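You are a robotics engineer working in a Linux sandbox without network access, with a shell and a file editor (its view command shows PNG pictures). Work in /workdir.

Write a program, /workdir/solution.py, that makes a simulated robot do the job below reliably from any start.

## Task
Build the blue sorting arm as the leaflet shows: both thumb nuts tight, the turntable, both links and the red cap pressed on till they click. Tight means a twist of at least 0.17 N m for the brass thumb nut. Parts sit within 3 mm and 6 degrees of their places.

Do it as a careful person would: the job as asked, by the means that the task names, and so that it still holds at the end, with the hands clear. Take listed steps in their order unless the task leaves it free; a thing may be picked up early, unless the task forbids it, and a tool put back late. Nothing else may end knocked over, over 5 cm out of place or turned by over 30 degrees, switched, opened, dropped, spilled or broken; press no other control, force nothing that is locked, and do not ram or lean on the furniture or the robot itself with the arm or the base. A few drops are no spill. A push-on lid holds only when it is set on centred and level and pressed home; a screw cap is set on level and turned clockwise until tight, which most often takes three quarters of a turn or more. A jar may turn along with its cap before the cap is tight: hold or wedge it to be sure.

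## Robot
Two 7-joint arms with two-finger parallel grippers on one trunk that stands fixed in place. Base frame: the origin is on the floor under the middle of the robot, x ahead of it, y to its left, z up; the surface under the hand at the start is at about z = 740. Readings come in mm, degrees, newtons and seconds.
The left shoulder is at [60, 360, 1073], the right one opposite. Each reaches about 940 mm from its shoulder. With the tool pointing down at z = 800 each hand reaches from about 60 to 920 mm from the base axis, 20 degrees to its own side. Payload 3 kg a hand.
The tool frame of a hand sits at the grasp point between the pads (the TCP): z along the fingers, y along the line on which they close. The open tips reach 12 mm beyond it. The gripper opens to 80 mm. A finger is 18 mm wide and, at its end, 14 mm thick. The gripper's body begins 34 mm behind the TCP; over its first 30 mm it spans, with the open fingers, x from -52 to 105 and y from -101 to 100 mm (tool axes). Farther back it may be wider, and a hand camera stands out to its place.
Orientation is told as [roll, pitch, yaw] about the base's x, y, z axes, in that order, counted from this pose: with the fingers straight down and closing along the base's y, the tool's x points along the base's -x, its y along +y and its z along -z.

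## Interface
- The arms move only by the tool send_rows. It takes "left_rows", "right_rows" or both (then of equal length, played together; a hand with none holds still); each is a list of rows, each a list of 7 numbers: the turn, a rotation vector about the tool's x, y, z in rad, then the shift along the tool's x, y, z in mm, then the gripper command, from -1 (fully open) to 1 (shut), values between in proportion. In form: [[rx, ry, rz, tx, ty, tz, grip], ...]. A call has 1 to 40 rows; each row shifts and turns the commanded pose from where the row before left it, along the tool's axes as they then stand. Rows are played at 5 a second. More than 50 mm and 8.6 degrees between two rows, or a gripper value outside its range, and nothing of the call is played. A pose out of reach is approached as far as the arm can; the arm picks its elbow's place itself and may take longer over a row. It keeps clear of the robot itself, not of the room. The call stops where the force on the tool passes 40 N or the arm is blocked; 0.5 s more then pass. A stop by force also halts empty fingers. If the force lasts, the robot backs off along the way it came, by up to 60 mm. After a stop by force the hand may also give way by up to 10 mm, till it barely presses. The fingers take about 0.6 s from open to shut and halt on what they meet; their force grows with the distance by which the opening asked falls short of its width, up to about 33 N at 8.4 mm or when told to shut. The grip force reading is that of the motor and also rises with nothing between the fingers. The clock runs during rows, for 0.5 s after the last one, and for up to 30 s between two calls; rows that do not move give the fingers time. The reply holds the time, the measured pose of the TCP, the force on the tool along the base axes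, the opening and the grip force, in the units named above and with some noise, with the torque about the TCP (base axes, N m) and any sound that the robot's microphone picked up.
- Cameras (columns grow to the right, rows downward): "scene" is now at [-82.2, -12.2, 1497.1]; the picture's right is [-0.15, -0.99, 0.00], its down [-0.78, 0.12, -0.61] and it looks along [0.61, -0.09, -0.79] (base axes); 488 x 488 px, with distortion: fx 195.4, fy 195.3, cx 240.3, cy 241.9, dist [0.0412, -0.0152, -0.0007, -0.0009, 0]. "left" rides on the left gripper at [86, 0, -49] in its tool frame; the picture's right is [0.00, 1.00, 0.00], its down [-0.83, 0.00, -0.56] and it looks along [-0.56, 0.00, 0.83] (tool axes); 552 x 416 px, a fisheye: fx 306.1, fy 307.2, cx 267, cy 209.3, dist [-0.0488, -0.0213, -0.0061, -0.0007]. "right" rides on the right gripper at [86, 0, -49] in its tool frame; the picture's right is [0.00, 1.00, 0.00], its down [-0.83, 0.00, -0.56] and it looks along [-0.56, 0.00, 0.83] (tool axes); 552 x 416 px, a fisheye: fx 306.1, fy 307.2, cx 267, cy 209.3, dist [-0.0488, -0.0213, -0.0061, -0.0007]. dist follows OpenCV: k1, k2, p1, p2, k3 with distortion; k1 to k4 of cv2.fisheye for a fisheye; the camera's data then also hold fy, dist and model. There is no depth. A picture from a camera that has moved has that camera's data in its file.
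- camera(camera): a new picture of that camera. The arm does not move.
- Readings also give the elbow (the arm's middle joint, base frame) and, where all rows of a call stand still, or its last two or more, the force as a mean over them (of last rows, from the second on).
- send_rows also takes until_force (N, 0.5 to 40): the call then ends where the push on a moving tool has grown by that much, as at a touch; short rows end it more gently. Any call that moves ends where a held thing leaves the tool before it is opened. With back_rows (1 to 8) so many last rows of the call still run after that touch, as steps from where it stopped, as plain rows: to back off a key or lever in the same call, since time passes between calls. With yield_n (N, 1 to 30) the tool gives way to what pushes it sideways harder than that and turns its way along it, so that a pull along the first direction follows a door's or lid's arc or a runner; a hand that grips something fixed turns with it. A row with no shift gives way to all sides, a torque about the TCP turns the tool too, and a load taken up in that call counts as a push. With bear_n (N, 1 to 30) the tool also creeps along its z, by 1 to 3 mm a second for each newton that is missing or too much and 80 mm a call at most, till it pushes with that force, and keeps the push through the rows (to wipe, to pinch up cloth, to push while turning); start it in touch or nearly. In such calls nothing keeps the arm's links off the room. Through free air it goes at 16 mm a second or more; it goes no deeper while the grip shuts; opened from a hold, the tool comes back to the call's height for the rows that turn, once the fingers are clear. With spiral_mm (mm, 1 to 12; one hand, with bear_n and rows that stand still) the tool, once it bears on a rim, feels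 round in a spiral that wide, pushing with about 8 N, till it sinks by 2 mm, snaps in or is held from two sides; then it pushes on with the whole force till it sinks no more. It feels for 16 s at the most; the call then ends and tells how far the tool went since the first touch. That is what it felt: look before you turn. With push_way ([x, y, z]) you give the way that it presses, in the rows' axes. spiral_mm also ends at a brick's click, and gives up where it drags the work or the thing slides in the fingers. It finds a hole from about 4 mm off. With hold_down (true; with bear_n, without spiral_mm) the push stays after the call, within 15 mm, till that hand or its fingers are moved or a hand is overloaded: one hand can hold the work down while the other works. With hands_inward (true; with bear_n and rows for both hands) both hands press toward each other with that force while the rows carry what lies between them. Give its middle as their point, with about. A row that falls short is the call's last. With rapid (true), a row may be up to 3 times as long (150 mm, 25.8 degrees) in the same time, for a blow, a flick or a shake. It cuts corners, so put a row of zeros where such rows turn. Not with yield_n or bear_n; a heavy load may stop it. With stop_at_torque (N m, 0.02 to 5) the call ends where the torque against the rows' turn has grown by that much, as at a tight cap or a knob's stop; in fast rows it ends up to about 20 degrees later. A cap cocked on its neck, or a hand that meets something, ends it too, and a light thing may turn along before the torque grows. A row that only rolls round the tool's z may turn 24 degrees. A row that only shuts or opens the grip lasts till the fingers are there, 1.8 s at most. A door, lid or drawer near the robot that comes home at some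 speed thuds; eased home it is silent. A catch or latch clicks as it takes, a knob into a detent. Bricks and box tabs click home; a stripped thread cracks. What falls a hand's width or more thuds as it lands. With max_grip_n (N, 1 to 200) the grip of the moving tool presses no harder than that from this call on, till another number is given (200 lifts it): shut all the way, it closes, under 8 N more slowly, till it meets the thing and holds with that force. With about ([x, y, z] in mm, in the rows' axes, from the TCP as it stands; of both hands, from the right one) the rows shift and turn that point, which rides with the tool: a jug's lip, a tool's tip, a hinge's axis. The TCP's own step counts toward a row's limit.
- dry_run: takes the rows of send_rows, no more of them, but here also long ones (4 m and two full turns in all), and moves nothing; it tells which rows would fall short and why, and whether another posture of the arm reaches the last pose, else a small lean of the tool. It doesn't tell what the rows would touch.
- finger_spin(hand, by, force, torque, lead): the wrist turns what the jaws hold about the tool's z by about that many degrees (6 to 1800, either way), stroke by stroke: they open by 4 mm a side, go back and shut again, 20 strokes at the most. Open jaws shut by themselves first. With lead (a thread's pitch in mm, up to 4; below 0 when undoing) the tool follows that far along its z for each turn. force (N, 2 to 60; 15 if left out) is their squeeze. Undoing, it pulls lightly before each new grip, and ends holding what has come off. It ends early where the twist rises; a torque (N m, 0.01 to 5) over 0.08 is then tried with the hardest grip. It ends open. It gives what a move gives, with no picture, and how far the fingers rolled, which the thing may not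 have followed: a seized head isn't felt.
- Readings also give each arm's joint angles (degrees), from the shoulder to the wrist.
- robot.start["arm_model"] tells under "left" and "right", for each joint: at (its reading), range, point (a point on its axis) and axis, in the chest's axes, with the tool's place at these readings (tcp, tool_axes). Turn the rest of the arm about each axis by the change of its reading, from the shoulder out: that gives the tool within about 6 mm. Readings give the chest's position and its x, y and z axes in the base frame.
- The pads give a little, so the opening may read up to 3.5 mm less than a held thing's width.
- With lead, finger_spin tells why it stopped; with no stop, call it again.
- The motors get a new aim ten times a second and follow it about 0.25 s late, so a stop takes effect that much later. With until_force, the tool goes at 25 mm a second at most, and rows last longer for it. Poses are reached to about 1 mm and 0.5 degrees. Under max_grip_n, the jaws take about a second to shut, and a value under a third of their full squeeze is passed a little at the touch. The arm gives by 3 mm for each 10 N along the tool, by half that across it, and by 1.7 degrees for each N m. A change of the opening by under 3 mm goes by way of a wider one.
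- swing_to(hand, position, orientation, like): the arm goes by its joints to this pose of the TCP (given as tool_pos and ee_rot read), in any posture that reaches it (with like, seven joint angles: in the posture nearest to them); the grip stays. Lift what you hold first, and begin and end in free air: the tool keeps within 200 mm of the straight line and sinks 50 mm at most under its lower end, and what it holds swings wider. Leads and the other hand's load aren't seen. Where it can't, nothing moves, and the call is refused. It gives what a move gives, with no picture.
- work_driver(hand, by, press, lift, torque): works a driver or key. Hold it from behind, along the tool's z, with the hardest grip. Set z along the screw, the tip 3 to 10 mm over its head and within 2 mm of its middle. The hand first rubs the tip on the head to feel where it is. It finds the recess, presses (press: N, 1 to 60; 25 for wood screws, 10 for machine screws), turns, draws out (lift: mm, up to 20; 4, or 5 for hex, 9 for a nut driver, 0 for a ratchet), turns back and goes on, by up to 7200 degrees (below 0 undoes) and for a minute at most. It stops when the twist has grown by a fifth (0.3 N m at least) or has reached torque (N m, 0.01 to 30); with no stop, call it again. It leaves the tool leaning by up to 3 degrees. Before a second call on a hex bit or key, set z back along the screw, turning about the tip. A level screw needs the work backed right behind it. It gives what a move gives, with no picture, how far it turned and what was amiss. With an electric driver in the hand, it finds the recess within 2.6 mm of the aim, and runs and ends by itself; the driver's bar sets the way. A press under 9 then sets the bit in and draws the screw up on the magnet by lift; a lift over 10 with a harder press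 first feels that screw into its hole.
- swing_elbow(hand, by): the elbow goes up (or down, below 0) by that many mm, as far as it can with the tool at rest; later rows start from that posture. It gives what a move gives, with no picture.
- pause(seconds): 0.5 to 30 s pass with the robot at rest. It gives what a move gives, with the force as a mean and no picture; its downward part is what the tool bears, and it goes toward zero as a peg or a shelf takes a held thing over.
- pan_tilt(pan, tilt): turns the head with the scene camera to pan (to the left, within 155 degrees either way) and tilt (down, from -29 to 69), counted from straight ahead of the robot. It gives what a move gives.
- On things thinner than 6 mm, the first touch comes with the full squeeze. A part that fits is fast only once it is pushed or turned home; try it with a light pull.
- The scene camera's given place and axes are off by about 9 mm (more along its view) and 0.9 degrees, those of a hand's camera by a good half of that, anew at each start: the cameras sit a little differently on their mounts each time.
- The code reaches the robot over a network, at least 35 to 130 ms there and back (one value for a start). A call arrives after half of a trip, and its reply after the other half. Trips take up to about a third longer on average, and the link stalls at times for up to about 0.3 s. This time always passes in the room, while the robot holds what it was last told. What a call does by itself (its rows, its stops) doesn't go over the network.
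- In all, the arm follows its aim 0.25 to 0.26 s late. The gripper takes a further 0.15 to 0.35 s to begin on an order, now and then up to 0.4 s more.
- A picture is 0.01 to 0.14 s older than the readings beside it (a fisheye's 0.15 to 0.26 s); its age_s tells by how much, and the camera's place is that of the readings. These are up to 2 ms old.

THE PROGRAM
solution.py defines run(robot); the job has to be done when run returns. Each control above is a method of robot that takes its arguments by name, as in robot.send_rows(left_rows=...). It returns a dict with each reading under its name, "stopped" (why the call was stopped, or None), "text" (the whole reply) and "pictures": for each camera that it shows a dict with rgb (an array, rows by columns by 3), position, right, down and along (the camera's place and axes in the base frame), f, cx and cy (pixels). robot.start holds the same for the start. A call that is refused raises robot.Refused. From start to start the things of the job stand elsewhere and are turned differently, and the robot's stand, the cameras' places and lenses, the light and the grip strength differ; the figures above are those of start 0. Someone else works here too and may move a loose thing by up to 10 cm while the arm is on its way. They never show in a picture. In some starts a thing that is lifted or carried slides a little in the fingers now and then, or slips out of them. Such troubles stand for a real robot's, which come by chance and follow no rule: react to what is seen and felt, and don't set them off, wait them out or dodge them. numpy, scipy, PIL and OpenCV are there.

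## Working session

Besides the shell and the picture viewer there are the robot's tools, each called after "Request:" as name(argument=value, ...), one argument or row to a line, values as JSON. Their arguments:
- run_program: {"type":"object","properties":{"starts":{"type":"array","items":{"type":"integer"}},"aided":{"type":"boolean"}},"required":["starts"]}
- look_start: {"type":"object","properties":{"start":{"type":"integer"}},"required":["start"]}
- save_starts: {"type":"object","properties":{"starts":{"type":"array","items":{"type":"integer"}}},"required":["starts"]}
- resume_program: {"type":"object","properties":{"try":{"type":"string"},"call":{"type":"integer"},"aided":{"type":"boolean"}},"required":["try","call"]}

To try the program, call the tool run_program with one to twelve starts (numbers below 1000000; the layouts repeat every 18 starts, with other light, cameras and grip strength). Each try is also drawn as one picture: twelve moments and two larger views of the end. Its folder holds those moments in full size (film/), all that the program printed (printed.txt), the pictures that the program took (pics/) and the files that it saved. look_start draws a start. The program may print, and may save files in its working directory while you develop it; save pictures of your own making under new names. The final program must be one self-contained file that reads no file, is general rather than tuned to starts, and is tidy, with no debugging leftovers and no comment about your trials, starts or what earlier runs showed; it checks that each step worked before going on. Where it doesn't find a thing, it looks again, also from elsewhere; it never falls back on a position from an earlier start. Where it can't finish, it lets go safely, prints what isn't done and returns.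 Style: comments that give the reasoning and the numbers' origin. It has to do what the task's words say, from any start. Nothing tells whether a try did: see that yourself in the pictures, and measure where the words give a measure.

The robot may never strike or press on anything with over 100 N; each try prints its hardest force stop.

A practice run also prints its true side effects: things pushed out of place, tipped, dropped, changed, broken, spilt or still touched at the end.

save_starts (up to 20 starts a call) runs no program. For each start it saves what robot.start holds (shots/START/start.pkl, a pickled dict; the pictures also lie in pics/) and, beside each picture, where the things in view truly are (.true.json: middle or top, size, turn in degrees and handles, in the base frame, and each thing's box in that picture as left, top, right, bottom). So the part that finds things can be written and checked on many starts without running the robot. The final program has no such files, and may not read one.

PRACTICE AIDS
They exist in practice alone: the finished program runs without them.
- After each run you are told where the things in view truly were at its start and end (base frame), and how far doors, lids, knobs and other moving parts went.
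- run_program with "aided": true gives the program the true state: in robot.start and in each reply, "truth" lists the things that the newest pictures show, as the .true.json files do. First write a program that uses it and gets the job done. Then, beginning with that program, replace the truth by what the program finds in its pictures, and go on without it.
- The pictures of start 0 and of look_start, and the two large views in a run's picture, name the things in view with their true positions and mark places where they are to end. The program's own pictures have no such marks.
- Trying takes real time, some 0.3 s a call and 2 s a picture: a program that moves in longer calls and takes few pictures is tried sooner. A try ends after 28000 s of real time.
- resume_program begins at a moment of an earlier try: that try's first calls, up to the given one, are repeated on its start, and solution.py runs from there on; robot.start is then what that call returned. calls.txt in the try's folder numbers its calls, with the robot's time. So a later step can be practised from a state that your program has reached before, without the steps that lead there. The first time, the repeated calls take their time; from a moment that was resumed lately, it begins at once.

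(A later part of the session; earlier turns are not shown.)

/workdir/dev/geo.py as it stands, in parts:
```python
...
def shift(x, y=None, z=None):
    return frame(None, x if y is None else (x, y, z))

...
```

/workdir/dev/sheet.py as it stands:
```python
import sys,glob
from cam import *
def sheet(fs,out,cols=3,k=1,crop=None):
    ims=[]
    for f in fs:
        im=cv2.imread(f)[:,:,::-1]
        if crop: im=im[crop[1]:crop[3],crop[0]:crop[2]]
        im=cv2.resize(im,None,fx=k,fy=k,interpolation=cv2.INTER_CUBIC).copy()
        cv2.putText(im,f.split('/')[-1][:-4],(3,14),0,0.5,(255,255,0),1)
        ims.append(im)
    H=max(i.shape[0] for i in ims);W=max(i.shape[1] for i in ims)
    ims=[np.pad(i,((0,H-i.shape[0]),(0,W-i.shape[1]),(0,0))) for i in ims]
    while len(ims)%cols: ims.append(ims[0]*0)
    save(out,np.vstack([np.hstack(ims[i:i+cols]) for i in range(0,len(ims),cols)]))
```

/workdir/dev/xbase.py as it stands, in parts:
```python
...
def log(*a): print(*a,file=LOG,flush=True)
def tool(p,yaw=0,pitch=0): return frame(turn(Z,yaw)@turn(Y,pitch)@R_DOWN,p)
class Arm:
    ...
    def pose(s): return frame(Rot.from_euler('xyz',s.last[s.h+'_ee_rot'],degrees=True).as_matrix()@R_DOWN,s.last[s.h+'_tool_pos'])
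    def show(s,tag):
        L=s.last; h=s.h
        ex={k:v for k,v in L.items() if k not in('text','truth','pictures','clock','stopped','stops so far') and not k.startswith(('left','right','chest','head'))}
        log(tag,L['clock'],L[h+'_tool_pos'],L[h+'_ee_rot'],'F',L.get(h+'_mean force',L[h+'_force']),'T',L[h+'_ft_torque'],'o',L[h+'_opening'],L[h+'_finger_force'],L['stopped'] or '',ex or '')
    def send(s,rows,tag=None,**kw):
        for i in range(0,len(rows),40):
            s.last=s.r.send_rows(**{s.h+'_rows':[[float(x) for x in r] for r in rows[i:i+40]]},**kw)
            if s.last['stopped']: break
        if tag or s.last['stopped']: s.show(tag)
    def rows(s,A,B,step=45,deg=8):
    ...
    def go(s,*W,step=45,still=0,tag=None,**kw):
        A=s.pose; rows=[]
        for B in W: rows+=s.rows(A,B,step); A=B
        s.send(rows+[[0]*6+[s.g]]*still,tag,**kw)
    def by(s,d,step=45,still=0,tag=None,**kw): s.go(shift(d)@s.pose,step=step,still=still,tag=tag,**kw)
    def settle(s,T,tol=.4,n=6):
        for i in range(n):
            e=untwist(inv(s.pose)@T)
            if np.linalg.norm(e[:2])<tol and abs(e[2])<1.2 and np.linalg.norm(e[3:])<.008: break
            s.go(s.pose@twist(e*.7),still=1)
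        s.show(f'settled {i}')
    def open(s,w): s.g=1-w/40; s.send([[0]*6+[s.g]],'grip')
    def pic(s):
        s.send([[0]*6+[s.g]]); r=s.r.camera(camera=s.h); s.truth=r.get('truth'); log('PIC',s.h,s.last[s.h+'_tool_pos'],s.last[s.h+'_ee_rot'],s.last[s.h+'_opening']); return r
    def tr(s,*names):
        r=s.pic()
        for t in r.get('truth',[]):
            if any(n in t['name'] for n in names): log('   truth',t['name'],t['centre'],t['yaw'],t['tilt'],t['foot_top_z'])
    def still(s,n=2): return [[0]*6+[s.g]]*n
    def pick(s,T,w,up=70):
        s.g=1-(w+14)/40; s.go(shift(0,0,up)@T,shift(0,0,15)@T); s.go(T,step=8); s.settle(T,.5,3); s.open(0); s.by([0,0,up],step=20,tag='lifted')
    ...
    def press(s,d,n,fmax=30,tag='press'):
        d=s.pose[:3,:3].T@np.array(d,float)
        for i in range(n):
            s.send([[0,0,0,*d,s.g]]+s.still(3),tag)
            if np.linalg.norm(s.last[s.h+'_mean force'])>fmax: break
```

```bash
cd /workdir
cat > dev/t3.py <<'E'
def put(A,T,names,up=14,press=0,fmax=30,w=None,spiral=3,bear=6):
    A.go(shift(0,0,up+50)@T,shift(0,0,up)@T); A.settle(shift(0,0,up)@T)
    A.tr(*names)
    A.by([0,0,-up-3],step=2,until_force=3,tag='touch')
    log('   rest',round(A.pose[2,3]-T[2,3],1))
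    if spiral and A.pose[2,3]-T[2,3]>2: A.send(A.still(),'spiral',bear_n=bear,spiral_mm=spiral)
    if press: A.tr(*names); A.press([0,0,-1.5],press,fmax)
    if w: A.open(w); A.by([0,0,60],step=15); A.tr(*names)
def run(robot):
    L,R=Arm(robot,'left'),Arm(robot,'right')
    L.last=R.last=robot.pause(seconds=.5); L.g=1-36/40
    B=np.array([618.2,-93.3,749.])
    L.by([0,0,100]); L.go(tool([450,300,1000],0))
    R.last=L.last; R.g=-1
    R.go(tool([399,-251,880],0))
    R.pick(tool([399,-251,740+34],0),5,120)
    put(R,tool(B+[-110,0,59+34],0),['magnet'],w=25)
    R.go(tool([470,-240,940],-90))
    R.pick(tool([470,-240,749+12.8],-90),56,170)
    put(R,tool(B+[0,0,50+12.8],-90),['turnt','large'],press=16,w=70)
    R.by([0,0,60]); R.go(tool([450,-350,950]))
    L.last=R.last; L.g=-1
    for y,k in ((205,-1),(150,1)):
        L.go(tool([680,y,950],0))
        L.pick(tool([680,y,749+38],0),5,150) if 0 else L.pick(tool([680,y,749+36],-90),48,150)
        put(L,tool(B+[0,32*k,56+36],-90),['side'],up=20,w=60); L.by([0,0,60])
    for y,k in ((120,-1),(195,1)):
        L.go(tool([600,y,950],-90))
        L.pick(tool([600,y-k*11,749+22],-90),13,190)
        put(L,tool(B+[0,21*k,73.4+22],-90),['small'],up=48,w=22); L.by([0,0,60])
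    L.go(tool([450,300,1000],0))
    R.last=L.last
    R.go(tool([431,-347,900],-101))
    R.pick(tool([431,-347,749+18],-101),10,190)
    put(R,tool(B+[0,0,103+18],-90),['bridge'],up=18,w=25); R.by([0,0,60])
    R.go(tool([450,-350,1000]))
E
cat dev/geo.py dev/xbase.py dev/t3.py > solution.py
```

```text
(no output)
```

Request:
resume_program(
  try="008_start1",
  call=106,
  aided=true,
)

```text
start 1: the program ran to its end; ended at 534 s after 184 calls; force stops 0; side effects: none; picture: runs/012_start1/film.png
truly, at the start (base frame, mm): large servo middle [436.0, -96.0, 773.0], turned -95.0 degrees; white clamp plate middle [465.0, 140.0, 759.0], turned -90.0 degrees; blue side plate middle [680.0, 205.0, 778.0], turned -90.0 degrees; small servo middle [600.0, 198.0, 763.0], turned -180.0 degrees; blue side plate middle [680.0, 150.0, 778.0], turned -90.0 degrees; small servo middle [600.0, 117.0, 763.0], turned 0.0 degrees; blue bridge middle [431.0, -347.0, 757.0], turned -101.0 degrees; round electromagnet middle [399.0, -251.0, 772.0], turned 156.0 degrees; wooden magnet head middle [535.0, -386.0, 764.0], turned 70.0 degrees; blue forearm middle [651.0, -330.0, 786.0], turned -90.0 degrees; brass thumb nut middle [583.0, 30.0, 756.0], turned 5.0 degrees; brass thumb nut middle [469.0, 16.0, 756.0], turned 94.0 degrees; blue turntable middle [470.0, -240.0, 759.0], turned -90.0 degrees; blue forked link middle [695.0, 90.0, 791.0], turned -180.0 degrees; blue forked link middle [695.0, 40.0, 791.0], turned 0.0 degrees; red end cap middle [542.0, 21.0, 756.0], turned -162.0 degrees
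truly, at the end (base frame, mm): large servo middle [629.0, -94.0, 781.0], turned -90.0 degrees; white clamp plate middle [619.0, -93.0, 796.0], turned -90.0 degrees; blue side plate middle [680.0, 205.0, 778.0], turned -90.0 degrees; small servo middle [600.0, 198.0, 763.0], turned -180.0 degrees; blue side plate middle [680.0, 150.0, 778.0], turned -90.0 degrees; small servo middle [600.0, 118.0, 763.0], turned 0.0 degrees; blue bridge middle [619.0, -96.0, 827.0], turned -90.0 degrees; round electromagnet middle [508.0, -94.0, 840.0], turned 156.0 degrees; wooden magnet head middle [535.0, -386.0, 764.0], turned 70.0 degrees; blue forearm middle [651.0, -330.0, 786.0], turned -90.0 degrees; brass thumb nut middle [618.0, -37.0, 805.0], turned 20.0 degrees; brass thumb nut middle [469.0, 16.0, 756.0], turned 94.0 degrees; blue turntable middle [619.0, -94.0, 809.0], turned -90.0 degrees; blue forked link middle [695.0, 90.0, 791.0], turned -180.0 degrees; blue forked link middle [695.0, 40.0, 791.0], turned 0.0 degrees; red end cap middle [542.0, 21.0, 756.0], turned -162.0 degrees
```

```bash
cd /workdir; cat runs/012*/log.txt | sed -e 's/stopped in row [0-9]* (\w* hand)//g' -e 's/; the commanded pose.*//' | grep -v '^PIC' | cut -c1-200; tail -2 runs/012*/calls.txt
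```

```text
settled 2 289.2 [399.1, -250.8, 774.0] [-0.1, 0.2, -0.3] F [-0.4, -0.4, -0.5] T [0.01, -0.03, -0.01] o 19.3 0.0  
grip 290.3 [399.1, -250.8, 774.0] [-0.1, 0.2, -0.3] F [0.07, 0.26, -0.26] T [0.01, 0.01, 0.05] o 4.3 44.4  
lifted 292.3 [398.8, -249.5, 892.9] [-0.1, 0.2, -0.3] F [0.6, -0.1, -0.4] T [0.01, 0.03, 0.02] o 4.3 44.1  
settled 5 300.0 [507.9, -93.0, 856.7] [-0.3, 0.1, 0.1] F [0.1, -0.9, -0.2] T [-0.02, 0.04, -0.01] o 4.3 44.2  
   truth round electromagnet [508.0, -93.0, 854.0] 156.0 0 [823.0, 886.0]
   truth wooden magnet head [535.0, -386.0, 764.0] 70.0 0 [749.0, 779.0]
touch 302.8 [508.4, -93.0, 847.9] [-0.2, 0.1, 0.1] F [-0.5, -0.1, -1.5] T [-0.03, -0.03, 0.01] o 4.3 43.7 : the force on the tool changed by as much as was asked
   rest 5.9
spiral 305.5 [507.8, -93.4, 842.2] [-0.3, 0.1, 0.1] F [-0.99, -1.44, 4.14] T [0.01, 0.0, 0.02] o 4.3 44.1 : it sank and bears again, or is held from two sides
grip 306.7 [507.7, -93.4, 842.1] [-0.3, 0.1, 0.1] F [0.23, 0.19, 0.03] T [0.01, 0.04, -0.02] o 24.4 0.1  
   truth round electromagnet [508.0, -94.0, 840.0] 156.0 0 [808.0, 871.0]
   truth wooden magnet head [535.0, -386.0, 764.0] 70.0 0 [749.0, 779.0]
settled 2 317.4 [469.7, -238.9, 762.4] [0.0, 0.0, -89.9] F [-0.2, 0.3, 0.2] T [-0.01, 0.01, 0.02] o 70.2 0.1  
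grip 319.0 [469.7, -239.0, 762.4] [0.0, 0.0, -90.3] F [-0.15, 0.03, -0.1] T [0.02, -0.03, 0.01] o 55.3 43.7  
lifted 321.4 [470.1, -240.2, 933.4] [-0.1, -0.1, -90.3] F [-0.3, 0.7, -0.7] T [-0.03, 0.01, 0.0] o 55.3 44.3  
settled 4 327.2 [617.9, -93.5, 826.1] [0.0, 0.1, -89.9] F [-0.6, 0.7, 0.3] T [-0.01, -0.02, 0.04] o 55.3 43.3  
   truth large servo [628.0, -93.0, 781.0] -90.0 0 [757.0, 804.0]
   truth blue turntable [618.0, -95.0, 823.0] -90.0 0 [813.0, 833.0]
touch 330.5 [618.3, -93.0, 812.4] [-0.1, 0.1, -89.9] F [0.3, 1.1, -1.1] T [0.09, -0.01, -0.02] o 55.3 43.7 : the force on the tool changed by as much as was asked
   rest 0.6
   truth large servo [628.0, -94.0, 781.0] -90.0 0 [757.0, 805.0]
   truth blue turntable [618.0, -94.0, 809.0] -90.0 0 [799.0, 819.0]
press 332.7 [618.0, -93.0, 812.3] [0.0, 0.1, -89.9] F [-0.33, 1.01, 1.85] T [-0.01, -0.01, 0.01] o 55.3 43.5  
press 334.1 [618.1, -92.9, 812.3] [0.0, 0.0, -89.9] F [-1.09, 0.56, 4.87] T [-0.05, 0.0, 0.0] o 55.3 44.4  
press 335.5 [618.3, -92.9, 812.3] [0.0, 0.0, -89.9] F [-2.38, -0.38, 9.0] T [-0.09, 0.06, 0.0] o 55.3 44.4  
press 336.8 [618.5, -92.8, 812.2] [0.0, 0.0, -89.9] F [-3.1, -1.0, 10.87] T [-0.07, 0.08, 0.01] o 55.3 43.9  
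press 338.2 [618.7, -92.7, 812.2] [0.0, 0.0, -90.0] F [-4.35, -1.43, 13.28] T [-0.1, 0.05, -0.03] o 55.3 44.0  
press 339.6 [618.8, -92.6, 812.2] [0.0, 0.0, -90.0] F [-5.24, -1.83, 15.31] T [-0.1, 0.08, 0.02] o 55.3 43.9  
press 340.9 [618.6, -92.4, 812.4] [0.1, -0.1, -90.1] F [-6.27, -2.39, 19.25] T [-0.1, 0.18, -0.05] o 55.3 43.0  
press 342.3 [618.6, -92.2, 812.3] [0.1, -0.1, -90.1] F [-8.72, -3.19, 23.61] T [-0.12, 0.27, -0.01] o 55.3 44.0  
press 343.7 [618.9, -91.7, 812.2] [0.1, 0.0, -90.1] F [-9.89, -4.03, 27.47] T [-0.13, 0.27, -0.01] o 55.3 43.4  
press 345.0 [618.9, -91.7, 812.1] [0.1, 0.1, -90.0] F [-10.1, -3.13, 28.82] T [-0.1, 0.25, 0.0] o 55.3 43.7  
grip 347.0 [618.8, -92.6, 812.4] [0.0, 0.0, -90.0] F [0.11, 0.13, 0.26] T [-0.01, 0.03, 0.01] o 70.2 0.2  
   truth large servo [629.0, -94.0, 781.0] -90.0 0 [757.0, 804.0]
   truth blue turntable [619.0, -94.0, 809.0] -90.0 0 [799.0, 819.0]
settled 2 358.8 [518.8, 149.7, 987.9] [-0.4, -1.2, 76.5] F [-0.9, 0.1, 0.6] T [-0.01, -0.01, 0.05] o 62.1 0.1  
grip 360.6 [518.7, 148.9, 988.3] [-0.4, -1.1, 76.5] F [0.01, -0.11, 0.04] T [0.0, -0.01, 0.01] o 0.0 33.9  
lifted 362.8 [517.7, 148.6, 1140.3] [-0.4, -1.0, 76.5] F [0.1, 0.1, -0.4] T [0.02, 0.05, -0.02] o 0.0 33.7  
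settled 5 368.2 [514.9, 136.5, 1132.0] [0.1, -1.1, 72.7] F [-0.8, -1.1, 0.2] T [0.01, 0.01, 0.02] o 0.0 34.4  
   truth blue side plate [680.0, 205.0, 778.0] -90.0 0 [749.0, 807.0]
   truth blue side plate [680.0, 150.0, 778.0] -90.0 0 [749.0, 807.0]
touch 372.8 [515.6, 135.8, 1111.6] [0.1, -1.1, 72.7] F [-0.4, 0.0, -0.9] T [-0.01, -0.05, 0.0] o 0.0 34.5  
   rest 270.6
spiral 385.3 [514.6, 136.0, 1103.7] [0.1, -1.1, 72.7] F [-0.01, -0.07, -0.03] T [0.01, -0.03, -0.02] o 0.0 33.7  
grip 386.5 [514.8, 136.0, 1103.6] [0.1, -1.1, 73.2] F [0.14, 0.12, -0.02] T [0.0, -0.03, -0.02] o 59.9 0.0  
   truth blue side plate [680.0, 205.0, 778.0] -90.0 0 [749.0, 807.0]
   truth blue side plate [680.0, 150.0, 778.0] -90.0 0 [749.0, 807.0]
settled 2 396.9 [515.5, 135.0, 1222.2] [0.1, -1.1, 72.1] F [-0.2, -0.4, -0.5] T [-0.01, 0.02, -0.01] o 61.6 0.0  
grip 398.5 [515.5, 135.0, 1222.2] [0.1, -1.1, 72.1] F [-0.1, 0.22, -0.03] T [-0.01, 0.02, -0.02] o 0.0 31.7  
lifted 399.2 [516.0, 134.9, 1232.0] [0.2, -1.2, 72.1] F [0.1, -0.4, 0.2] T [0.0, 0.03, 0.0] o 0.0 31.8  
settled 5 404.6 [514.7, 134.2, 1231.1] [0.5, -1.1, 71.8] F [0.4, 0.0, 1.0] T [0.01, 0.01, -0.01] o 0.0 31.5  
   truth blue side plate [680.0, 205.0, 778.0] -90.0 0 [749.0, 807.0]
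   truth blue side plate [680.0, 150.0, 778.0] -90.0 0 [749.0, 807.0]
touch 408.4 [514.6, 133.5, 1207.6] [0.5, -1.2, 71.8] F [-0.2, -0.5, -0.2] T [0.04, 0.02, -0.03] o 0.0 32.0  
   rest 366.6
spiral 421.0 [513.7, 134.9, 1131.4] [0.6, -1.2, 72.2] F [-0.03, -0.03, -0.07] T [-0.03, -0.01, 0.0] o 0.0 31.5  
grip 422.5 [513.8, 135.1, 1131.6] [0.5, -1.2, 72.2] F [-0.07, -0.15, -0.02] T [0.01, -0.02, 0.01] o 60.2 0.0  
   truth blue side plate [680.0, 205.0, 778.0] -90.0 0 [749.0, 807.0]
   truth blue side plate [680.0, 150.0, 778.0] -90.0 0 [749.0, 807.0]
settled 2 431.9 [514.7, 136.9, 1235.2] [1.0, -1.0, 71.7] F [-0.9, 0.1, 1.1] T [0.0, 0.01, -0.05] o 26.9 0.1  
grip 433.0 [514.7, 136.9, 1235.2] [1.0, -1.0, 71.7] F [-0.03, 0.27, -0.11] T [-0.02, 0.01, -0.03] o 0.0 32.3  
lifted 433.8 [514.2, 136.8, 1245.4] [1.0, -1.0, 71.7] F [0.0, -0.6, -0.6] T [0.0, -0.02, -0.02] o 0.0 32.6  
settled 5 439.2 [514.2, 136.8, 1245.4] [1.0, -1.0, 71.7] F [-0.6, 0.2, -0.5] T [0.04, -0.03, 0.04] o 0.0 33.0  
   truth small servo [600.0, 198.0, 763.0] -180.0 90 [749.0, 778.0]
   truth small servo [600.0, 118.0, 763.0] 0.0 90 [749.0, 778.0]
touch 445.8 [515.9, 137.6, 1193.2] [1.3, -0.9, 72.1] F [-0.9, -0.6, 0.3] T [0.0, 0.0, -0.03] o 0.0 33.0  
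   rest 348.8
spiral 458.5 [512.7, 139.2, 1122.2] [1.3, -0.9, 72.1] F [-0.02, -0.05, -0.13] T [0.0, 0.02, 0.01] o 0.0 32.4  
grip 459.9 [512.7, 138.8, 1121.9] [1.3, -0.9, 72.1] F [-0.27, -0.15, -0.03] T [0.0, 0.05, -0.05] o 22.0 0.1  
   truth small servo [600.0, 198.0, 763.0] -180.0 90 [749.0, 778.0]
   truth small servo [600.0, 118.0, 763.0] 0.0 90 [749.0, 778.0]
settled 2 469.1 [513.6, 141.1, 1236.9] [1.8, -0.8, 71.5] F [0.0, -0.2, 0.2] T [-0.02, -0.03, -0.03] o 26.9 0.0  
grip 470.2 [513.6, 141.1, 1236.9] [1.8, -0.8, 71.5] F [0.07, -0.18, 0.03] T [-0.02, 0.0, 0.01] o 0.1 34.4  
lifted 471.0 [514.2, 141.6, 1245.0] [1.8, -0.7, 71.5] F [0.2, 0.3, -0.4] T [-0.02, 0.0, 0.0] o 0.1 34.1  
settled 5 476.4 [514.1, 141.6, 1245.0] [1.8, -0.7, 71.5] F [0.5, 1.0, -0.8] T [-0.01, -0.03, -0.01] o 0.1 33.6  
   truth small servo [600.0, 198.0, 763.0] -180.0 90 [749.0, 778.0]
   truth small servo [600.0, 118.0, 763.0] 0.0 90 [749.0, 778.0]
touch 483.0 [512.2, 141.0, 1193.6] [1.8, -0.8, 71.5] F [0.3, 0.4, 0.0] T [-0.01, -0.01, 0.03] o 0.1 33.7  
   rest 349.2
spiral 495.5 [507.9, 142.5, 1114.0] [2.1, -0.7, 71.9] F [-0.03, -0.16, 0.01] T [0.03, 0.02, -0.02] o 0.1 34.1  
grip 496.9 [508.4, 142.5, 1113.9] [2.1, -0.7, 71.9] F [0.21, -0.08, -0.01] T [0.01, -0.01, 0.02] o 21.8 0.1  
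   truth small servo [600.0, 198.0, 763.0] -180.0 90 [749.0, 778.0]
   truth small servo [600.0, 118.0, 763.0] 0.0 90 [749.0, 778.0]
settled 2 510.6 [431.0, -346.0, 767.0] [0.1, 0.1, -100.8] F [-0.1, 0.6, 0.3] T [-0.01, 0.0, -0.03] o 23.8 0.0  
grip 512.1 [431.0, -346.1, 766.9] [0.1, 0.1, -100.8] F [0.05, 0.12, -0.3] T [-0.02, 0.03, 0.02] o 8.7 44.5  
lifted 514.7 [432.5, -345.0, 959.2] [0.1, 0.1, -100.8] F [-0.2, -0.6, -0.3] T [-0.01, 0.01, 0.01] o 8.7 43.6  
settled 5 522.9 [618.1, -94.2, 887.8] [0.0, 0.0, -90.1] F [-0.3, 0.9, -0.4] T [0.01, -0.04, -0.02] o 8.7 44.4  
   truth blue bridge [618.0, -95.0, 879.0] -90.0 0 [870.0, 887.0]
touch 526.5 [618.7, -95.1, 866.5] [0.0, 0.0, -90.0] F [1.2, -0.3, 0.3] T [0.0, -0.02, -0.01] o 8.7 43.9  
   rest -3.5
grip 527.6 [618.6, -94.9, 866.6] [0.0, 0.0, -90.0] F [0.0, -0.08, 0.12] T [0.0, 0.01, -0.04] o 25.1 0.0  
   truth blue bridge [619.0, -96.0, 827.0] -90.0 0 [819.0, 836.0]
289 530.8 s send_rows
290 533.8 s send_rows
```

```bash
cd /workdir; grep -n -i -E "click|sound|heard" runs/012*/log.txt runs/012*/printed.txt runs/012*/calls.txt | cut -c1-600; grep -n "^touch 330" runs/012*/log.txt; grep -n "^press 33[2-6]" runs/012*/log.txt; grep -n "^settled 2 358" runs/012*/log.txt; grep -n " 34[0-9]\.\| 35[0-9]\." runs/012*/calls.txt
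```

```text
runs/012_start1/log.txt:22:touch 330.5 [618.3, -93.0, 812.4] [-0.1, 0.1, -89.9] F [0.3, 1.1, -1.1] T [0.09, -0.01, -0.02] o 55.3 43.7 stopped in row 9 (right hand): the force on the tool changed by as much as was asked; the commanded pose now lies on the row's line, as far along as the tool got {'heard': 'snap', 'stopped in row 9 (right hand)': "the force on the tool changed by as much as was asked; the commanded pose now lies on the row's line, as far along as the tool got"}
22:touch 330.5 [618.3, -93.0, 812.4] [-0.1, 0.1, -89.9] F [0.3, 1.1, -1.1] T [0.09, -0.01, -0.02] o 55.3 43.7 stopped in row 9 (right hand): the force on the tool changed by as much as was asked; the commanded pose now lies on the row's line, as far along as the tool got {'heard': 'snap', 'stopped in row 9 (right hand)': "the force on the tool changed by as much as was asked; the commanded pose now lies on the row's line, as far along as the tool got"}
27:press 332.7 [618.0, -93.0, 812.3] [0.0, 0.1, -89.9] F [-0.33, 1.01, 1.85] T [-0.01, -0.01, 0.01] o 55.3 43.5  
28:press 334.1 [618.1, -92.9, 812.3] [0.0, 0.0, -89.9] F [-1.09, 0.56, 4.87] T [-0.05, 0.0, 0.0] o 55.3 44.4  
29:press 335.5 [618.3, -92.9, 812.3] [0.0, 0.0, -89.9] F [-2.38, -0.38, 9.0] T [-0.09, 0.06, 0.0] o 55.3 44.4  
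30:press 336.8 [618.5, -92.8, 812.2] [0.0, 0.0, -89.9] F [-3.1, -1.0, 10.87] T [-0.07, 0.08, 0.01] o 55.3 43.9  
41:settled 2 358.8 [518.8, 149.7, 987.9] [-0.4, -1.2, 76.5] F [-0.9, 0.1, 0.6] T [-0.01, -0.01, 0.05] o 62.1 0.1  
157:157 340.9 s send_rows
158:158 342.3 s send_rows
159:159 343.7 s send_rows
160:160 345.0 s send_rows
161:161 347.0 s send_rows
162:162 348.4 s send_rows
163:163 349.2 s send_rows
164:164 349.2 s camera
165:165 350.2 s send_rows
166:166 353.2 s send_rows
167:167 354.4 s send_rows
168:168 355.7 s send_rows
169:169 356.5 s send_rows
170:170 357.2 s send_rows
171:171 358.0 s send_rows
172:172 358.8 s send_rows
```

```bash
cd /workdir
python3 - <<'E'
s=open('dev/xbase.py').read()
s=s.replace("and not k.startswith(('left','right','chest','head'))","and not k.startswith(('left','right','chest','head ','stopped'))")
s=s.replace("L['stopped'] or '',ex or '')","(L['stopped'] or '').split(';')[0][-40:],ex or '')")
s=s.replace("if tag or s.last['stopped']: s.show(tag)","if tag or s.last['stopped'] or s.last.get('heard'): s.show(tag)")
open('dev/xbase.py','w').write(s)
t=open('dev/t3.py').read()
open('dev/put.py','w').write(t[:t.index('def run')])
E
cat > dev/t4.py <<'E'
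def run(robot):
    L,R=Arm(robot,'left'),Arm(robot,'right')
    B=np.array([618.7,-93.8,749.])
    L.last=R.last=robot.swing_to(hand='left',position=[500,250,1000],orientation=[0,0,0],like=[19,10,5,115,-1,54,25]); L.g=-1; R.g=-1
    L.show('swung'); R.by([0,0,60]); R.go(tool([450,-400,950],-45))
    L.last=R.last
    for y,k in ((205,-1),(150,1)):
        L.go(tool([680,y,950],-90))
        L.pick(tool([680,y,749+36],-90),48,150)
        put(L,tool(B+[0,32*k,56+36],-90),['side'],up=20,w=60); L.by([0,0,60])
    L.go(tool([600,120,950],-90))
    L.pick(tool([600,120+15.5,749+22],-90),13,190)
    put(L,tool(B+[0,-32+15.5,73.4+22],-90),['small'],up=48,w=22); L.by([0,0,60])
    L.go(tool([600,195,950],0))
    L.pick(tool([600,195+2.4,749+22],0),36,190)
    put(L,tool(B+[0,32+2.4,73.4+22],0),['small'],up=48,w=43); L.by([0,0,60])
    L.go(tool([450,300,1000],0))
    R.last=L.last
    R.go(tool([431,-347,900],-101))
    R.pick(tool([431,-347,749+18],-101),10,190)
    put(R,tool(B+[0,0,103+18],-90),['bridge'],up=18,w=25); R.by([0,0,60])
    R.go(tool([450,-350,1000]))
    L.last=R.last
    L.go(tool([695,90,950],0))
    L.pick(tool([695,90,749+53],0),6,150)
    for d in ([0,0,0],): L.pic()
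    R.last=L.last
    R.go(tool([560,-100,960],30,20)); R.pic(); R.go(tool([450,-350,1000]))
E
cat dev/geo.py dev/xbase.py dev/put.py dev/t4.py > solution.py
```

```text
(no output)
```

Request:
resume_program(
  try="012_start1",
  call=164,
  aided=true,
)

```text
start 1: the program ran to its end; ended at 543 s after 130 calls; force stops 0; side effects: link is still touched; picture: runs/013_start1/film.png
truly, at the start (base frame, mm): large servo middle [436.0, -96.0, 773.0], turned -95.0 degrees; white clamp plate middle [465.0, 140.0, 759.0], turned -90.0 degrees; blue side plate middle [680.0, 205.0, 778.0], turned -90.0 degrees; small servo middle [600.0, 198.0, 763.0], turned -180.0 degrees; blue side plate middle [680.0, 150.0, 778.0], turned -90.0 degrees; small servo middle [600.0, 117.0, 763.0], turned 0.0 degrees; blue bridge middle [431.0, -347.0, 757.0], turned -101.0 degrees; round electromagnet middle [399.0, -251.0, 772.0], turned 156.0 degrees; wooden magnet head middle [535.0, -386.0, 764.0], turned 70.0 degrees; blue forearm middle [651.0, -330.0, 786.0], turned -90.0 degrees; brass thumb nut middle [583.0, 30.0, 756.0], turned 5.0 degrees; brass thumb nut middle [469.0, 16.0, 756.0], turned 94.0 degrees; blue turntable middle [470.0, -240.0, 759.0], turned -90.0 degrees; blue forked link middle [695.0, 90.0, 791.0], turned -180.0 degrees; blue forked link middle [695.0, 40.0, 791.0], turned 0.0 degrees; red end cap middle [542.0, 21.0, 756.0], turned -162.0 degrees
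truly, at the end (base frame, mm): large servo middle [629.0, -94.0, 781.0], turned -90.0 degrees; white clamp plate middle [618.0, -93.0, 796.0], turned -90.0 degrees; blue side plate middle [618.0, -126.0, 834.0], turned -90.0 degrees; small servo middle [618.0, -59.0, 837.0], turned 180.0 degrees; blue side plate middle [618.0, -62.0, 834.0], turned -90.0 degrees; small servo middle [619.0, -129.0, 837.0], turned 0.0 degrees; blue bridge middle [619.0, -94.0, 861.0], turned -90.0 degrees; round electromagnet middle [508.0, -94.0, 840.0], turned 156.0 degrees; wooden magnet head middle [535.0, -386.0, 764.0], turned 70.0 degrees; blue forearm middle [651.0, -330.0, 786.0], turned -90.0 degrees; brass thumb nut middle [618.0, -37.0, 805.0], turned 20.0 degrees; brass thumb nut middle [469.0, 16.0, 756.0], turned 94.0 degrees; blue turntable middle [619.0, -94.0, 809.0], turned -90.0 degrees; blue forked link middle [696.0, 90.0, 940.0], turned -180.0 degrees; blue forked link middle [695.0, 40.0, 791.0], turned 0.0 degrees; red end cap middle [542.0, 21.0, 756.0], turned -162.0 degrees
```

```bash
cd /workdir; cat runs/013*/log.txt | grep -v '^PIC' | sed -e 's/ T \[[^]]*\]//' | cut -c1-200; tail -2 runs/013*/calls.txt
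```

```text
swung 355.6 [500.3, 250.5, 1000.2] [0.2, 0.0, 0.0] F [0.4, 0.4, -0.2] o 35.9 0.1  
settled 2 367.9 [680.5, 204.6, 785.4] [0.0, 0.0, -90.0] F [0.0, -0.1, -0.4] o 61.7 0.1  
grip 369.0 [679.9, 204.2, 786.5] [-0.2, -0.3, -90.0] F [0.17, 0.4, 0.04] o 47.7 44.3  
lifted 371.2 [678.9, 203.9, 938.7] [-0.2, -0.3, -90.0] F [0.2, -0.3, -0.7] o 47.7 44.0  
settled 5 379.7 [618.6, -125.3, 860.2] [0.3, 0.0, -89.9] F [0.3, 0.1, -0.2] o 47.7 43.5  
   truth blue side plate [619.0, -125.0, 852.0] -90.0 1 [823.0, 881.0]
   truth blue side plate [680.0, 150.0, 778.0] -90.0 0 [749.0, 807.0]
touch 383.5 [619.0, -126.3, 842.3] [0.2, 0.0, -89.9] F [-0.1, -0.1, 0.4] o 47.7 44.1 the tool changed by as much as was asked 
   rest 1.3
grip 385.1 [619.0, -126.3, 842.3] [0.2, 0.0, -89.9] F [-0.19, -0.12, 0.19] o 60.5 0.0  
   truth blue side plate [619.0, -125.0, 834.0] -90.0 0 [805.0, 863.0]
   truth blue side plate [680.0, 150.0, 778.0] -90.0 0 [749.0, 807.0]
settled 2 396.1 [679.9, 149.3, 785.0] [-0.1, 0.0, -89.6] F [0.3, -0.7, 1.0] o 62.3 0.1  
grip 397.8 [680.0, 149.3, 785.1] [0.0, 0.0, -89.6] F [-0.06, -0.08, 0.21] o 47.3 44.4  
lifted 400.0 [679.2, 149.6, 937.9] [0.0, 0.0, -89.6] F [0.5, 0.4, -0.3] o 47.3 44.4  
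settled 5 407.7 [618.3, -62.7, 861.4] [-0.2, 0.0, -89.8] F [-0.7, 1.1, -0.2] o 47.3 43.5  
   truth blue side plate [619.0, -125.0, 834.0] -90.0 0 [805.0, 863.0]
   truth blue side plate [618.0, -62.0, 854.0] -90.0 0 [825.0, 883.0]
touch 410.3 [618.8, -63.3, 854.2] [-0.2, 0.0, -89.8] F [0.1, -0.9, 0.3] o 47.3 43.7 the tool changed by as much as was asked 
   rest 13.2
spiral 428.7 [616.3, -61.2, 840.3] [0.6, -0.5, -88.5] F [0.34, 1.22, 5.05] o 47.3 44.4  {'the left tool went since the first touch': [-1.9, 1.4, -0.4]}
grip 430.2 [616.4, -61.1, 840.5] [0.6, -0.5, -88.5] F [-0.01, -0.13, 0.36] o 60.3 0.1  
   truth blue side plate [619.0, -126.0, 834.0] -89.0 0 [805.0, 863.0]
   truth blue side plate [617.0, -62.0, 834.0] -89.0 0 [805.0, 863.0]
settled 2 440.4 [599.6, 136.0, 770.7] [0.0, 0.1, -90.3] F [-0.4, 0.5, -0.2] o 27.2 0.0  
grip 441.8 [599.5, 136.0, 770.8] [0.0, 0.1, -90.3] F [-0.3, -0.16, 0.09] o 12.3 44.0  
lifted 444.3 [598.9, 137.5, 960.9] [0.0, 0.1, -90.3] F [-0.1, 0.4, -0.6] o 12.3 43.9  
settled 1 447.4 [618.9, -110.6, 892.7] [-0.1, -0.2, -90.1] F [-0.7, 1.0, -0.2] o 12.3 44.0  
   truth small servo [600.0, 198.0, 763.0] -180.0 90 [749.0, 778.0]
   truth small servo [619.0, -129.0, 885.0] 0.0 90 [871.0, 900.0]
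touch 454.0 [619.5, -111.1, 844.4] [-0.1, -0.2, -90.1] F [-0.3, -0.1, 2.2] o 12.3 43.5 the tool changed by as much as was asked 
   rest 0.0
grip 455.2 [619.4, -111.1, 844.3] [-0.1, -0.2, -89.6] F [-0.05, 0.04, 0.35] o 22.6 0.1  
   truth small servo [600.0, 198.0, 763.0] -180.0 90 [749.0, 778.0]
   truth small servo [620.0, -129.0, 837.0] 0.0 90 [823.0, 852.0]
settled 2 467.1 [598.5, 197.4, 771.3] [0.2, 0.1, 0.0] F [-0.9, -0.2, -1.4] o 50.3 0.1  
grip 468.9 [598.6, 197.5, 771.3] [0.1, 0.1, 0.0] F [0.03, -0.03, -0.15] o 36.6 43.7  
lifted 471.5 [597.8, 194.7, 961.2] [0.2, 0.2, 0.0] F [0.6, 0.7, 0.5] o 36.6 44.3  
settled 5 479.5 [619.5, -59.2, 892.6] [0.1, 0.1, 0.0] F [-1.2, -0.8, 0.1] o 36.6 43.7  
   truth small servo [621.0, -59.0, 885.0] 180.0 90 [870.0, 899.0]
   truth small servo [620.0, -129.0, 837.0] 0.0 90 [823.0, 852.0]
touch 482.1 [619.5, -59.5, 884.9] [0.1, -0.1, 0.0] F [0.5, 1.0, 1.4] o 36.6 43.8 the tool changed by as much as was asked 
   rest 40.5
spiral 488.9 [616.3, -58.5, 845.1] [0.1, 0.1, 0.1] F [0.0, 0.24, 2.39] o 36.6 43.6 d bears again, or is held from two sides {'the left tool went since the first touch': [-2.3, 0.4, -39.6]}
grip 490.2 [616.3, -58.5, 845.0] [0.1, 0.1, 0.1] F [-0.1, 0.05, 0.41] o 42.5 0.0  
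   truth small servo [618.0, -59.0, 837.0] -180.0 90 [823.0, 852.0]
   truth small servo [620.0, -129.0, 837.0] 1.0 90 [823.0, 852.0]
settled 2 503.3 [431.3, -347.0, 766.2] [0.1, 0.0, -100.9] F [1.5, 0.1, 3.8] o 24.1 0.0  
grip 504.5 [430.5, -346.9, 766.6] [0.1, 0.0, -101.0] F [0.12, 0.19, 3.6] o 9.1 44.3  
lifted 507.1 [429.8, -345.3, 954.4] [0.1, 0.0, -101.0] F [-0.4, -0.5, -0.4] o 9.1 43.7  
settled 5 515.3 [617.7, -93.3, 888.7] [-0.1, -0.1, -90.0] F [-0.1, 0.3, -1.4] o 9.1 44.1  
   truth blue bridge [618.0, -95.0, 880.0] -90.0 0 [871.0, 888.0]
touch 519.1 [618.8, -93.2, 869.9] [-0.1, -0.1, -90.0] F [1.0, 0.3, 1.0] o 9.1 44.0 the tool changed by as much as was asked 
   rest -0.1
grip 520.3 [618.8, -93.2, 869.9] [-0.1, -0.1, -90.0] F [0.08, 0.28, -0.02] o 25.1 0.1  
   truth blue bridge [619.0, -94.0, 861.0] -90.0 0 [852.0, 869.0]
settled 2 533.8 [695.4, 90.8, 801.6] [0.1, -0.2, 0.1] F [-0.5, 0.5, -0.6] o 19.8 0.0  
grip 535.0 [695.5, 90.7, 801.6] [0.1, -0.2, 0.1] F [0.16, -0.03, 0.35] o 5.4 44.5  
lifted 537.2 [696.9, 90.4, 950.4] [0.1, -0.1, 0.1] F [-0.2, -0.7, 0.4] o 5.4 44.3  
293 540.8 s camera
294 542.8 s send_rows
```

```bash
cd /workdir && ls runs/013*/pics | tail -4; grep PIC runs/013*/log.txt | tail -2; cd dev && python3 - <<'E'
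import glob
from sheet import *
fs=sorted(glob.glob('../runs/013*/pics/*.png'))[-2:]
sheet(fs,'../v/a.png',2,1.5)
E
```

```text
326_left.json
326_left.png
329_right.json
329_right.png
PIC left [697.1, 90.4, 951.1] [0.1, -0.2, 0.1] 5.4
PIC right [560.4, -101.9, 961.8] [-0.1, 19.7, 30.0] 25.1
```

View /workdir/v/a.png

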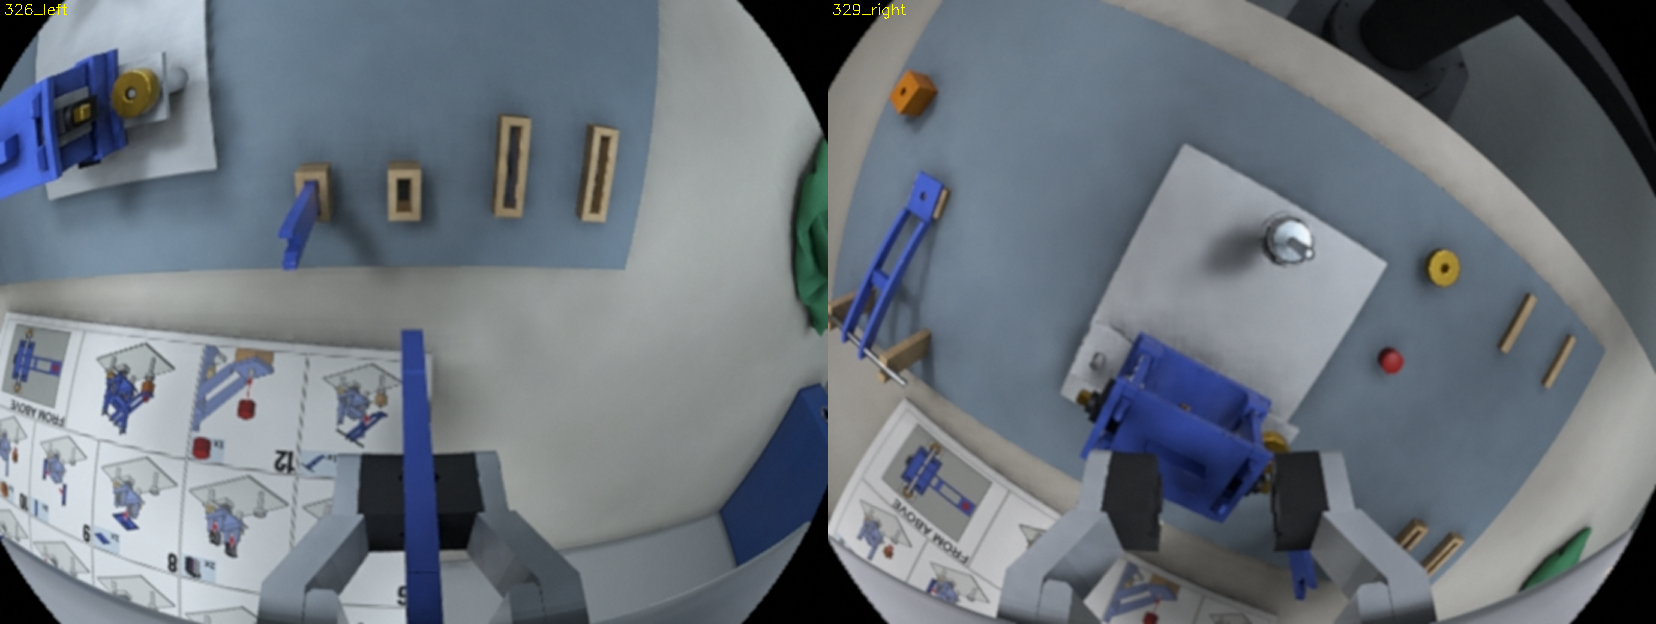

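```bash
cd /workdir && cat > dev/t5.py <<'E'
def run(robot):
    L,R=Arm(robot,'left'),Arm(robot,'right')
    B=np.array([618.5,-93.8,749.])
    L.last=R.last=robot.pause(seconds=.5); L.g=1; R.g=-1
    L.go(tool([600,100,980],0),still=3)
    R.last=L.last
    R.go(tool([500,-200,1000],45,20),tool([600,-30,935],90,-30),still=3); R.pic()
    L.last=R.last; L.tr('link')
    R.go(tool([560,-30,935],60,-30),still=3); R.pic()
    R.go(tool([500,-200,1000],45,0),tool([450,-350,1000]))
E
cat dev/geo.py dev/xbase.py dev/put.py dev/t5.py > solution.py
```

```text
(no output)
```

Request:
resume_program(
  try="013_start1",
  call=294,
  aided=true,
)

```text
start 1: the program ran to its end; ended at 561 s after 11 calls; force stops 2, the hardest at 47 N; side effects: none; picture: runs/014_start1/film.png
truly, at the start (base frame, mm): large servo middle [436.0, -96.0, 773.0], turned -95.0 degrees; white clamp plate middle [465.0, 140.0, 759.0], turned -90.0 degrees; blue side plate middle [680.0, 205.0, 778.0], turned -90.0 degrees; small servo middle [600.0, 198.0, 763.0], turned -180.0 degrees; blue side plate middle [680.0, 150.0, 778.0], turned -90.0 degrees; small servo middle [600.0, 117.0, 763.0], turned 0.0 degrees; blue bridge middle [431.0, -347.0, 757.0], turned -101.0 degrees; round electromagnet middle [399.0, -251.0, 772.0], turned 156.0 degrees; wooden magnet head middle [535.0, -386.0, 764.0], turned 70.0 degrees; blue forearm middle [651.0, -330.0, 786.0], turned -90.0 degrees; brass thumb nut middle [583.0, 30.0, 756.0], turned 5.0 degrees; brass thumb nut middle [469.0, 16.0, 756.0], turned 94.0 degrees; blue turntable middle [470.0, -240.0, 759.0], turned -90.0 degrees; blue forked link middle [695.0, 90.0, 791.0], turned -180.0 degrees; blue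 forked link middle [695.0, 40.0, 791.0], turned 0.0 degrees; red end cap middle [542.0, 21.0, 756.0], turned -162.0 degrees
truly, at the end (base frame, mm): large servo middle [629.0, -93.0, 781.0], turned -90.0 degrees; white clamp plate middle [619.0, -93.0, 796.0], turned -90.0 degrees; blue side plate middle [619.0, -125.0, 834.0], turned -90.0 degrees; small servo middle [628.0, -97.0, 816.0], turned 27.0 degrees; blue side plate middle [619.0, -61.0, 834.0], turned -90.0 degrees; small servo middle [613.0, 119.0, 763.0], turned -4.0 degrees; blue bridge middle [619.0, -94.0, 861.0], turned -90.0 degrees; round electromagnet middle [508.0, -94.0, 840.0], turned 156.0 degrees; wooden magnet head middle [535.0, -386.0, 764.0], turned 70.0 degrees; blue forearm middle [651.0, -329.0, 786.0], turned -90.0 degrees; brass thumb nut middle [618.0, -37.0, 805.0], turned 20.0 degrees; brass thumb nut middle [469.0, 16.0, 756.0], turned 94.0 degrees; blue turntable middle [619.0, -93.0, 809.0], turned -90.0 degrees; blue forked link middle [695.0, 90.0, 791.0], turned -180.0 degrees; blue forked link middle [695.0, 40.0, 791.0], turned 0.0 degrees; red end cap middle [542.0, 21.0, 756.0], turned -162.0 degrees
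```

```bash
cd /workdir; cat runs/014*/log.txt | cut -c1-200; cd dev && python3 - <<'E'
import glob
from sheet import *
fs=sorted(glob.glob('../runs/014*/pics/*right.png'))[-2:]
sheet(fs,'../v/a.png',2,1.5)
E
```

```text
PIC right [600.5, -32.1, 937.7] [-0.2, -30.0, 90.1] 80.0
PIC left [601.9, 101.6, 976.5] [0.0, 0.1, -0.2] 0.0
   truth blue forked link [695.0, 90.0, 791.0] -180.0 90 [749.0, 833.0]
   truth blue forked link [695.0, 40.0, 791.0] 0.0 90 [749.0, 833.0]
PIC right [558.5, -30.7, 934.0] [0.0, -30.0, 60.1] 80.0
```

```bash
cd /workdir
cat > dev/t5.py <<'E'
def run(robot):
    L,R=Arm(robot,'left'),Arm(robot,'right')
    L.go(tool([695,90,950],0))
    L.pick(tool([695,90,749+53],0),6,150)
    L.go(tool([600,100,980],0),still=3)
    R.last=L.last
    R.go(tool([500,-200,1000],45,20),tool([600,-30,935],90,-30),still=3); R.pic()
    L.last=R.last; L.tr('link')
    R.go(tool([560,-30,935],60,-30),still=3); R.pic()
    R.go(tool([500,-200,1000],45,0),tool([450,-350,1000]))
    L.last=R.last
    L.go(tool([695,90,900],0)); put(L,tool([695,90,749+53],0),['link'],up=25,w=20); L.by([0,0,60])
    L.go(tool([542,21,900],-90)); L.pick(tool([542,21,749+13],-90),16,150)
    L.go(tool([550,100,1000],-90,-80),still=3); L.pic()
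    R.last=L.last
    R.go(tool([500,-200,1000],45,20),tool([560,-30,955],90,-30),still=3); R.pic()
    R.go(tool([500,-200,1000],45,0),tool([450,-350,1000]))
E
cat dev/geo.py dev/xbase.py dev/put.py dev/t5.py > solution.py
```

```text
(no output)
```

Request:
run_program(
  starts=[1],
  aided=true,
)

```text
start 1: the program ran to its end; ended at 60 s after 42 calls; force stops 0; side effects: head cap is still touched; picture: runs/015_start1/film.png
truly, at the start (base frame, mm): large servo middle [436.0, -96.0, 773.0], turned -95.0 degrees; white clamp plate middle [465.0, 140.0, 759.0], turned -90.0 degrees; blue side plate middle [680.0, 205.0, 778.0], turned -90.0 degrees; small servo middle [600.0, 198.0, 763.0], turned -180.0 degrees; blue side plate middle [680.0, 150.0, 778.0], turned -90.0 degrees; small servo middle [600.0, 117.0, 763.0], turned 0.0 degrees; blue bridge middle [431.0, -347.0, 757.0], turned -101.0 degrees; round electromagnet middle [399.0, -251.0, 772.0], turned 156.0 degrees; wooden magnet head middle [535.0, -386.0, 764.0], turned 70.0 degrees; blue forearm middle [651.0, -330.0, 786.0], turned -90.0 degrees; brass thumb nut middle [583.0, 30.0, 756.0], turned 5.0 degrees; brass thumb nut middle [469.0, 16.0, 756.0], turned 94.0 degrees; blue turntable middle [470.0, -240.0, 759.0], turned -90.0 degrees; blue forked link middle [695.0, 90.0, 791.0], turned -180.0 degrees; blue forked link middle [695.0, 40.0, 791.0], turned 0.0 degrees; red end cap middle [542.0, 21.0, 756.0], turned -162.0 degrees
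truly, at the end (base frame, mm): large servo middle [436.0, -96.0, 773.0], turned -95.0 degrees; white clamp plate middle [465.0, 140.0, 759.0], turned -90.0 degrees; blue side plate middle [680.0, 205.0, 778.0], turned -90.0 degrees; small servo middle [600.0, 198.0, 763.0], turned -180.0 degrees; blue side plate middle [680.0, 150.0, 778.0], turned -90.0 degrees; small servo middle [600.0, 117.0, 763.0], turned 0.0 degrees; blue bridge middle [431.0, -347.0, 757.0], turned -101.0 degrees; round electromagnet middle [399.0, -251.0, 772.0], turned 156.0 degrees; wooden magnet head middle [535.0, -386.0, 764.0], turned 70.0 degrees; blue forearm middle [651.0, -330.0, 786.0], turned -90.0 degrees; brass thumb nut middle [595.0, 27.0, 756.0], turned 21.0 degrees; brass thumb nut middle [469.0, 16.0, 756.0], turned 94.0 degrees; blue turntable middle [470.0, -240.0, 759.0], turned -90.0 degrees; blue forked link middle [694.0, 90.0, 791.0], turned -180.0 degrees; blue forked link middle [695.0, 40.0, 791.0], turned 0.0 degrees; red end cap middle [552.0, 95.0, 998.0], turned -177.0 degrees
```

```bash
cd /workdir; cat runs/015*/log.txt | sed -e 's/ T \[[^]]*\]//' | cut -c1-200; cd dev && python3 - <<'E'
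import glob
from sheet import *
fs=[f for f in sorted(glob.glob('../runs/015*/pics/*right.png')) if '/000' not in f]
print(fs)
sheet(fs,'../v/a.png',3,1.0)
E
```

```text
settled 0 3.6 [695.2, 90.0, 801.0] [0.0, -0.3, 0.0] F [-0.4, -0.2, 0.7] o 19.6 0.0  
grip 4.8 [695.5, 90.6, 801.5] [0.1, 0.0, 0.0] F [0.11, 0.11, 0.16] o 5.5 44.1  
lifted 7.0 [694.9, 92.8, 949.1] [0.1, 0.1, 0.0] F [0.6, -0.2, -0.9] o 5.5 44.1  
PIC right [598.7, -31.2, 934.0] [-0.1, -30.1, 90.0] 79.8
PIC left [600.2, 97.5, 980.4] [0.1, 0.0, 0.0] 5.5
   truth blue forked link [600.0, 98.0, 970.0] -180.0 90 [928.0, 1012.0]
   truth blue forked link [695.0, 40.0, 791.0] 0.0 90 [749.0, 833.0]
PIC right [561.9, -29.3, 936.6] [0.3, -30.1, 60.0] 79.8
settled 1 23.7 [695.3, 90.0, 826.1] [0.1, 0.0, 0.0] F [-0.4, 0.0, 0.1] o 5.5 44.0  
PIC left [695.3, 90.1, 826.0] [0.1, 0.0, 0.0] 5.5
   truth blue forked link [695.0, 90.0, 815.0] -180.0 90 [773.0, 857.0]
   truth blue forked link [695.0, 40.0, 791.0] 0.0 90 [749.0, 833.0]
touch 25.9 [696.1, 89.2, 820.7] [0.1, 0.1, 0.0] F [-0.2, -0.1, 0.3] o 5.5 44.2 the tool changed by as much as was asked 
   rest 18.7
spiral 31.6 [694.4, 89.6, 801.5] [-0.3, -0.2, 0.0] F [-1.12, 0.75, 3.83] o 5.5 44.4 d bears again, or is held from two sides {'the left tool went since the first touch': [-1.5, 0.6, -19.2]}
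grip 32.7 [694.3, 89.6, 801.4] [-0.3, -0.2, 0.0] F [-0.14, 0.21, -0.07] o 20.1 0.1  
PIC left [694.3, 89.9, 863.0] [-0.3, -0.2, 0.0] 20.1
   truth blue forked link [694.0, 90.0, 791.0] -180.0 90 [749.0, 833.0]
   truth blue forked link [695.0, 40.0, 791.0] 0.0 90 [749.0, 833.0]
settled 2 44.2 [541.2, 20.1, 762.6] [0.2, 0.0, -89.9] F [0.3, -0.8, 0.1] o 30.4 0.1  
grip 45.2 [541.2, 20.1, 762.5] [0.2, 0.0, -89.9] F [0.23, -0.41, 0.14] o 14.5 43.7  
lifted 47.4 [540.0, 19.2, 912.6] [0.2, -0.1, -89.9] F [0.0, 0.5, 0.0] o 14.6 44.3  
PIC left [551.9, 99.7, 999.8] [0.1, -79.6, -90.0] 14.5
PIC right [561.3, -29.5, 955.3] [0.0, -30.0, 89.9] 79.8
['../runs/015_start1/pics/011_right.png', '../runs/015_start1/pics/016_right.png', '../runs/015_start1/pics/050_right.png']
```

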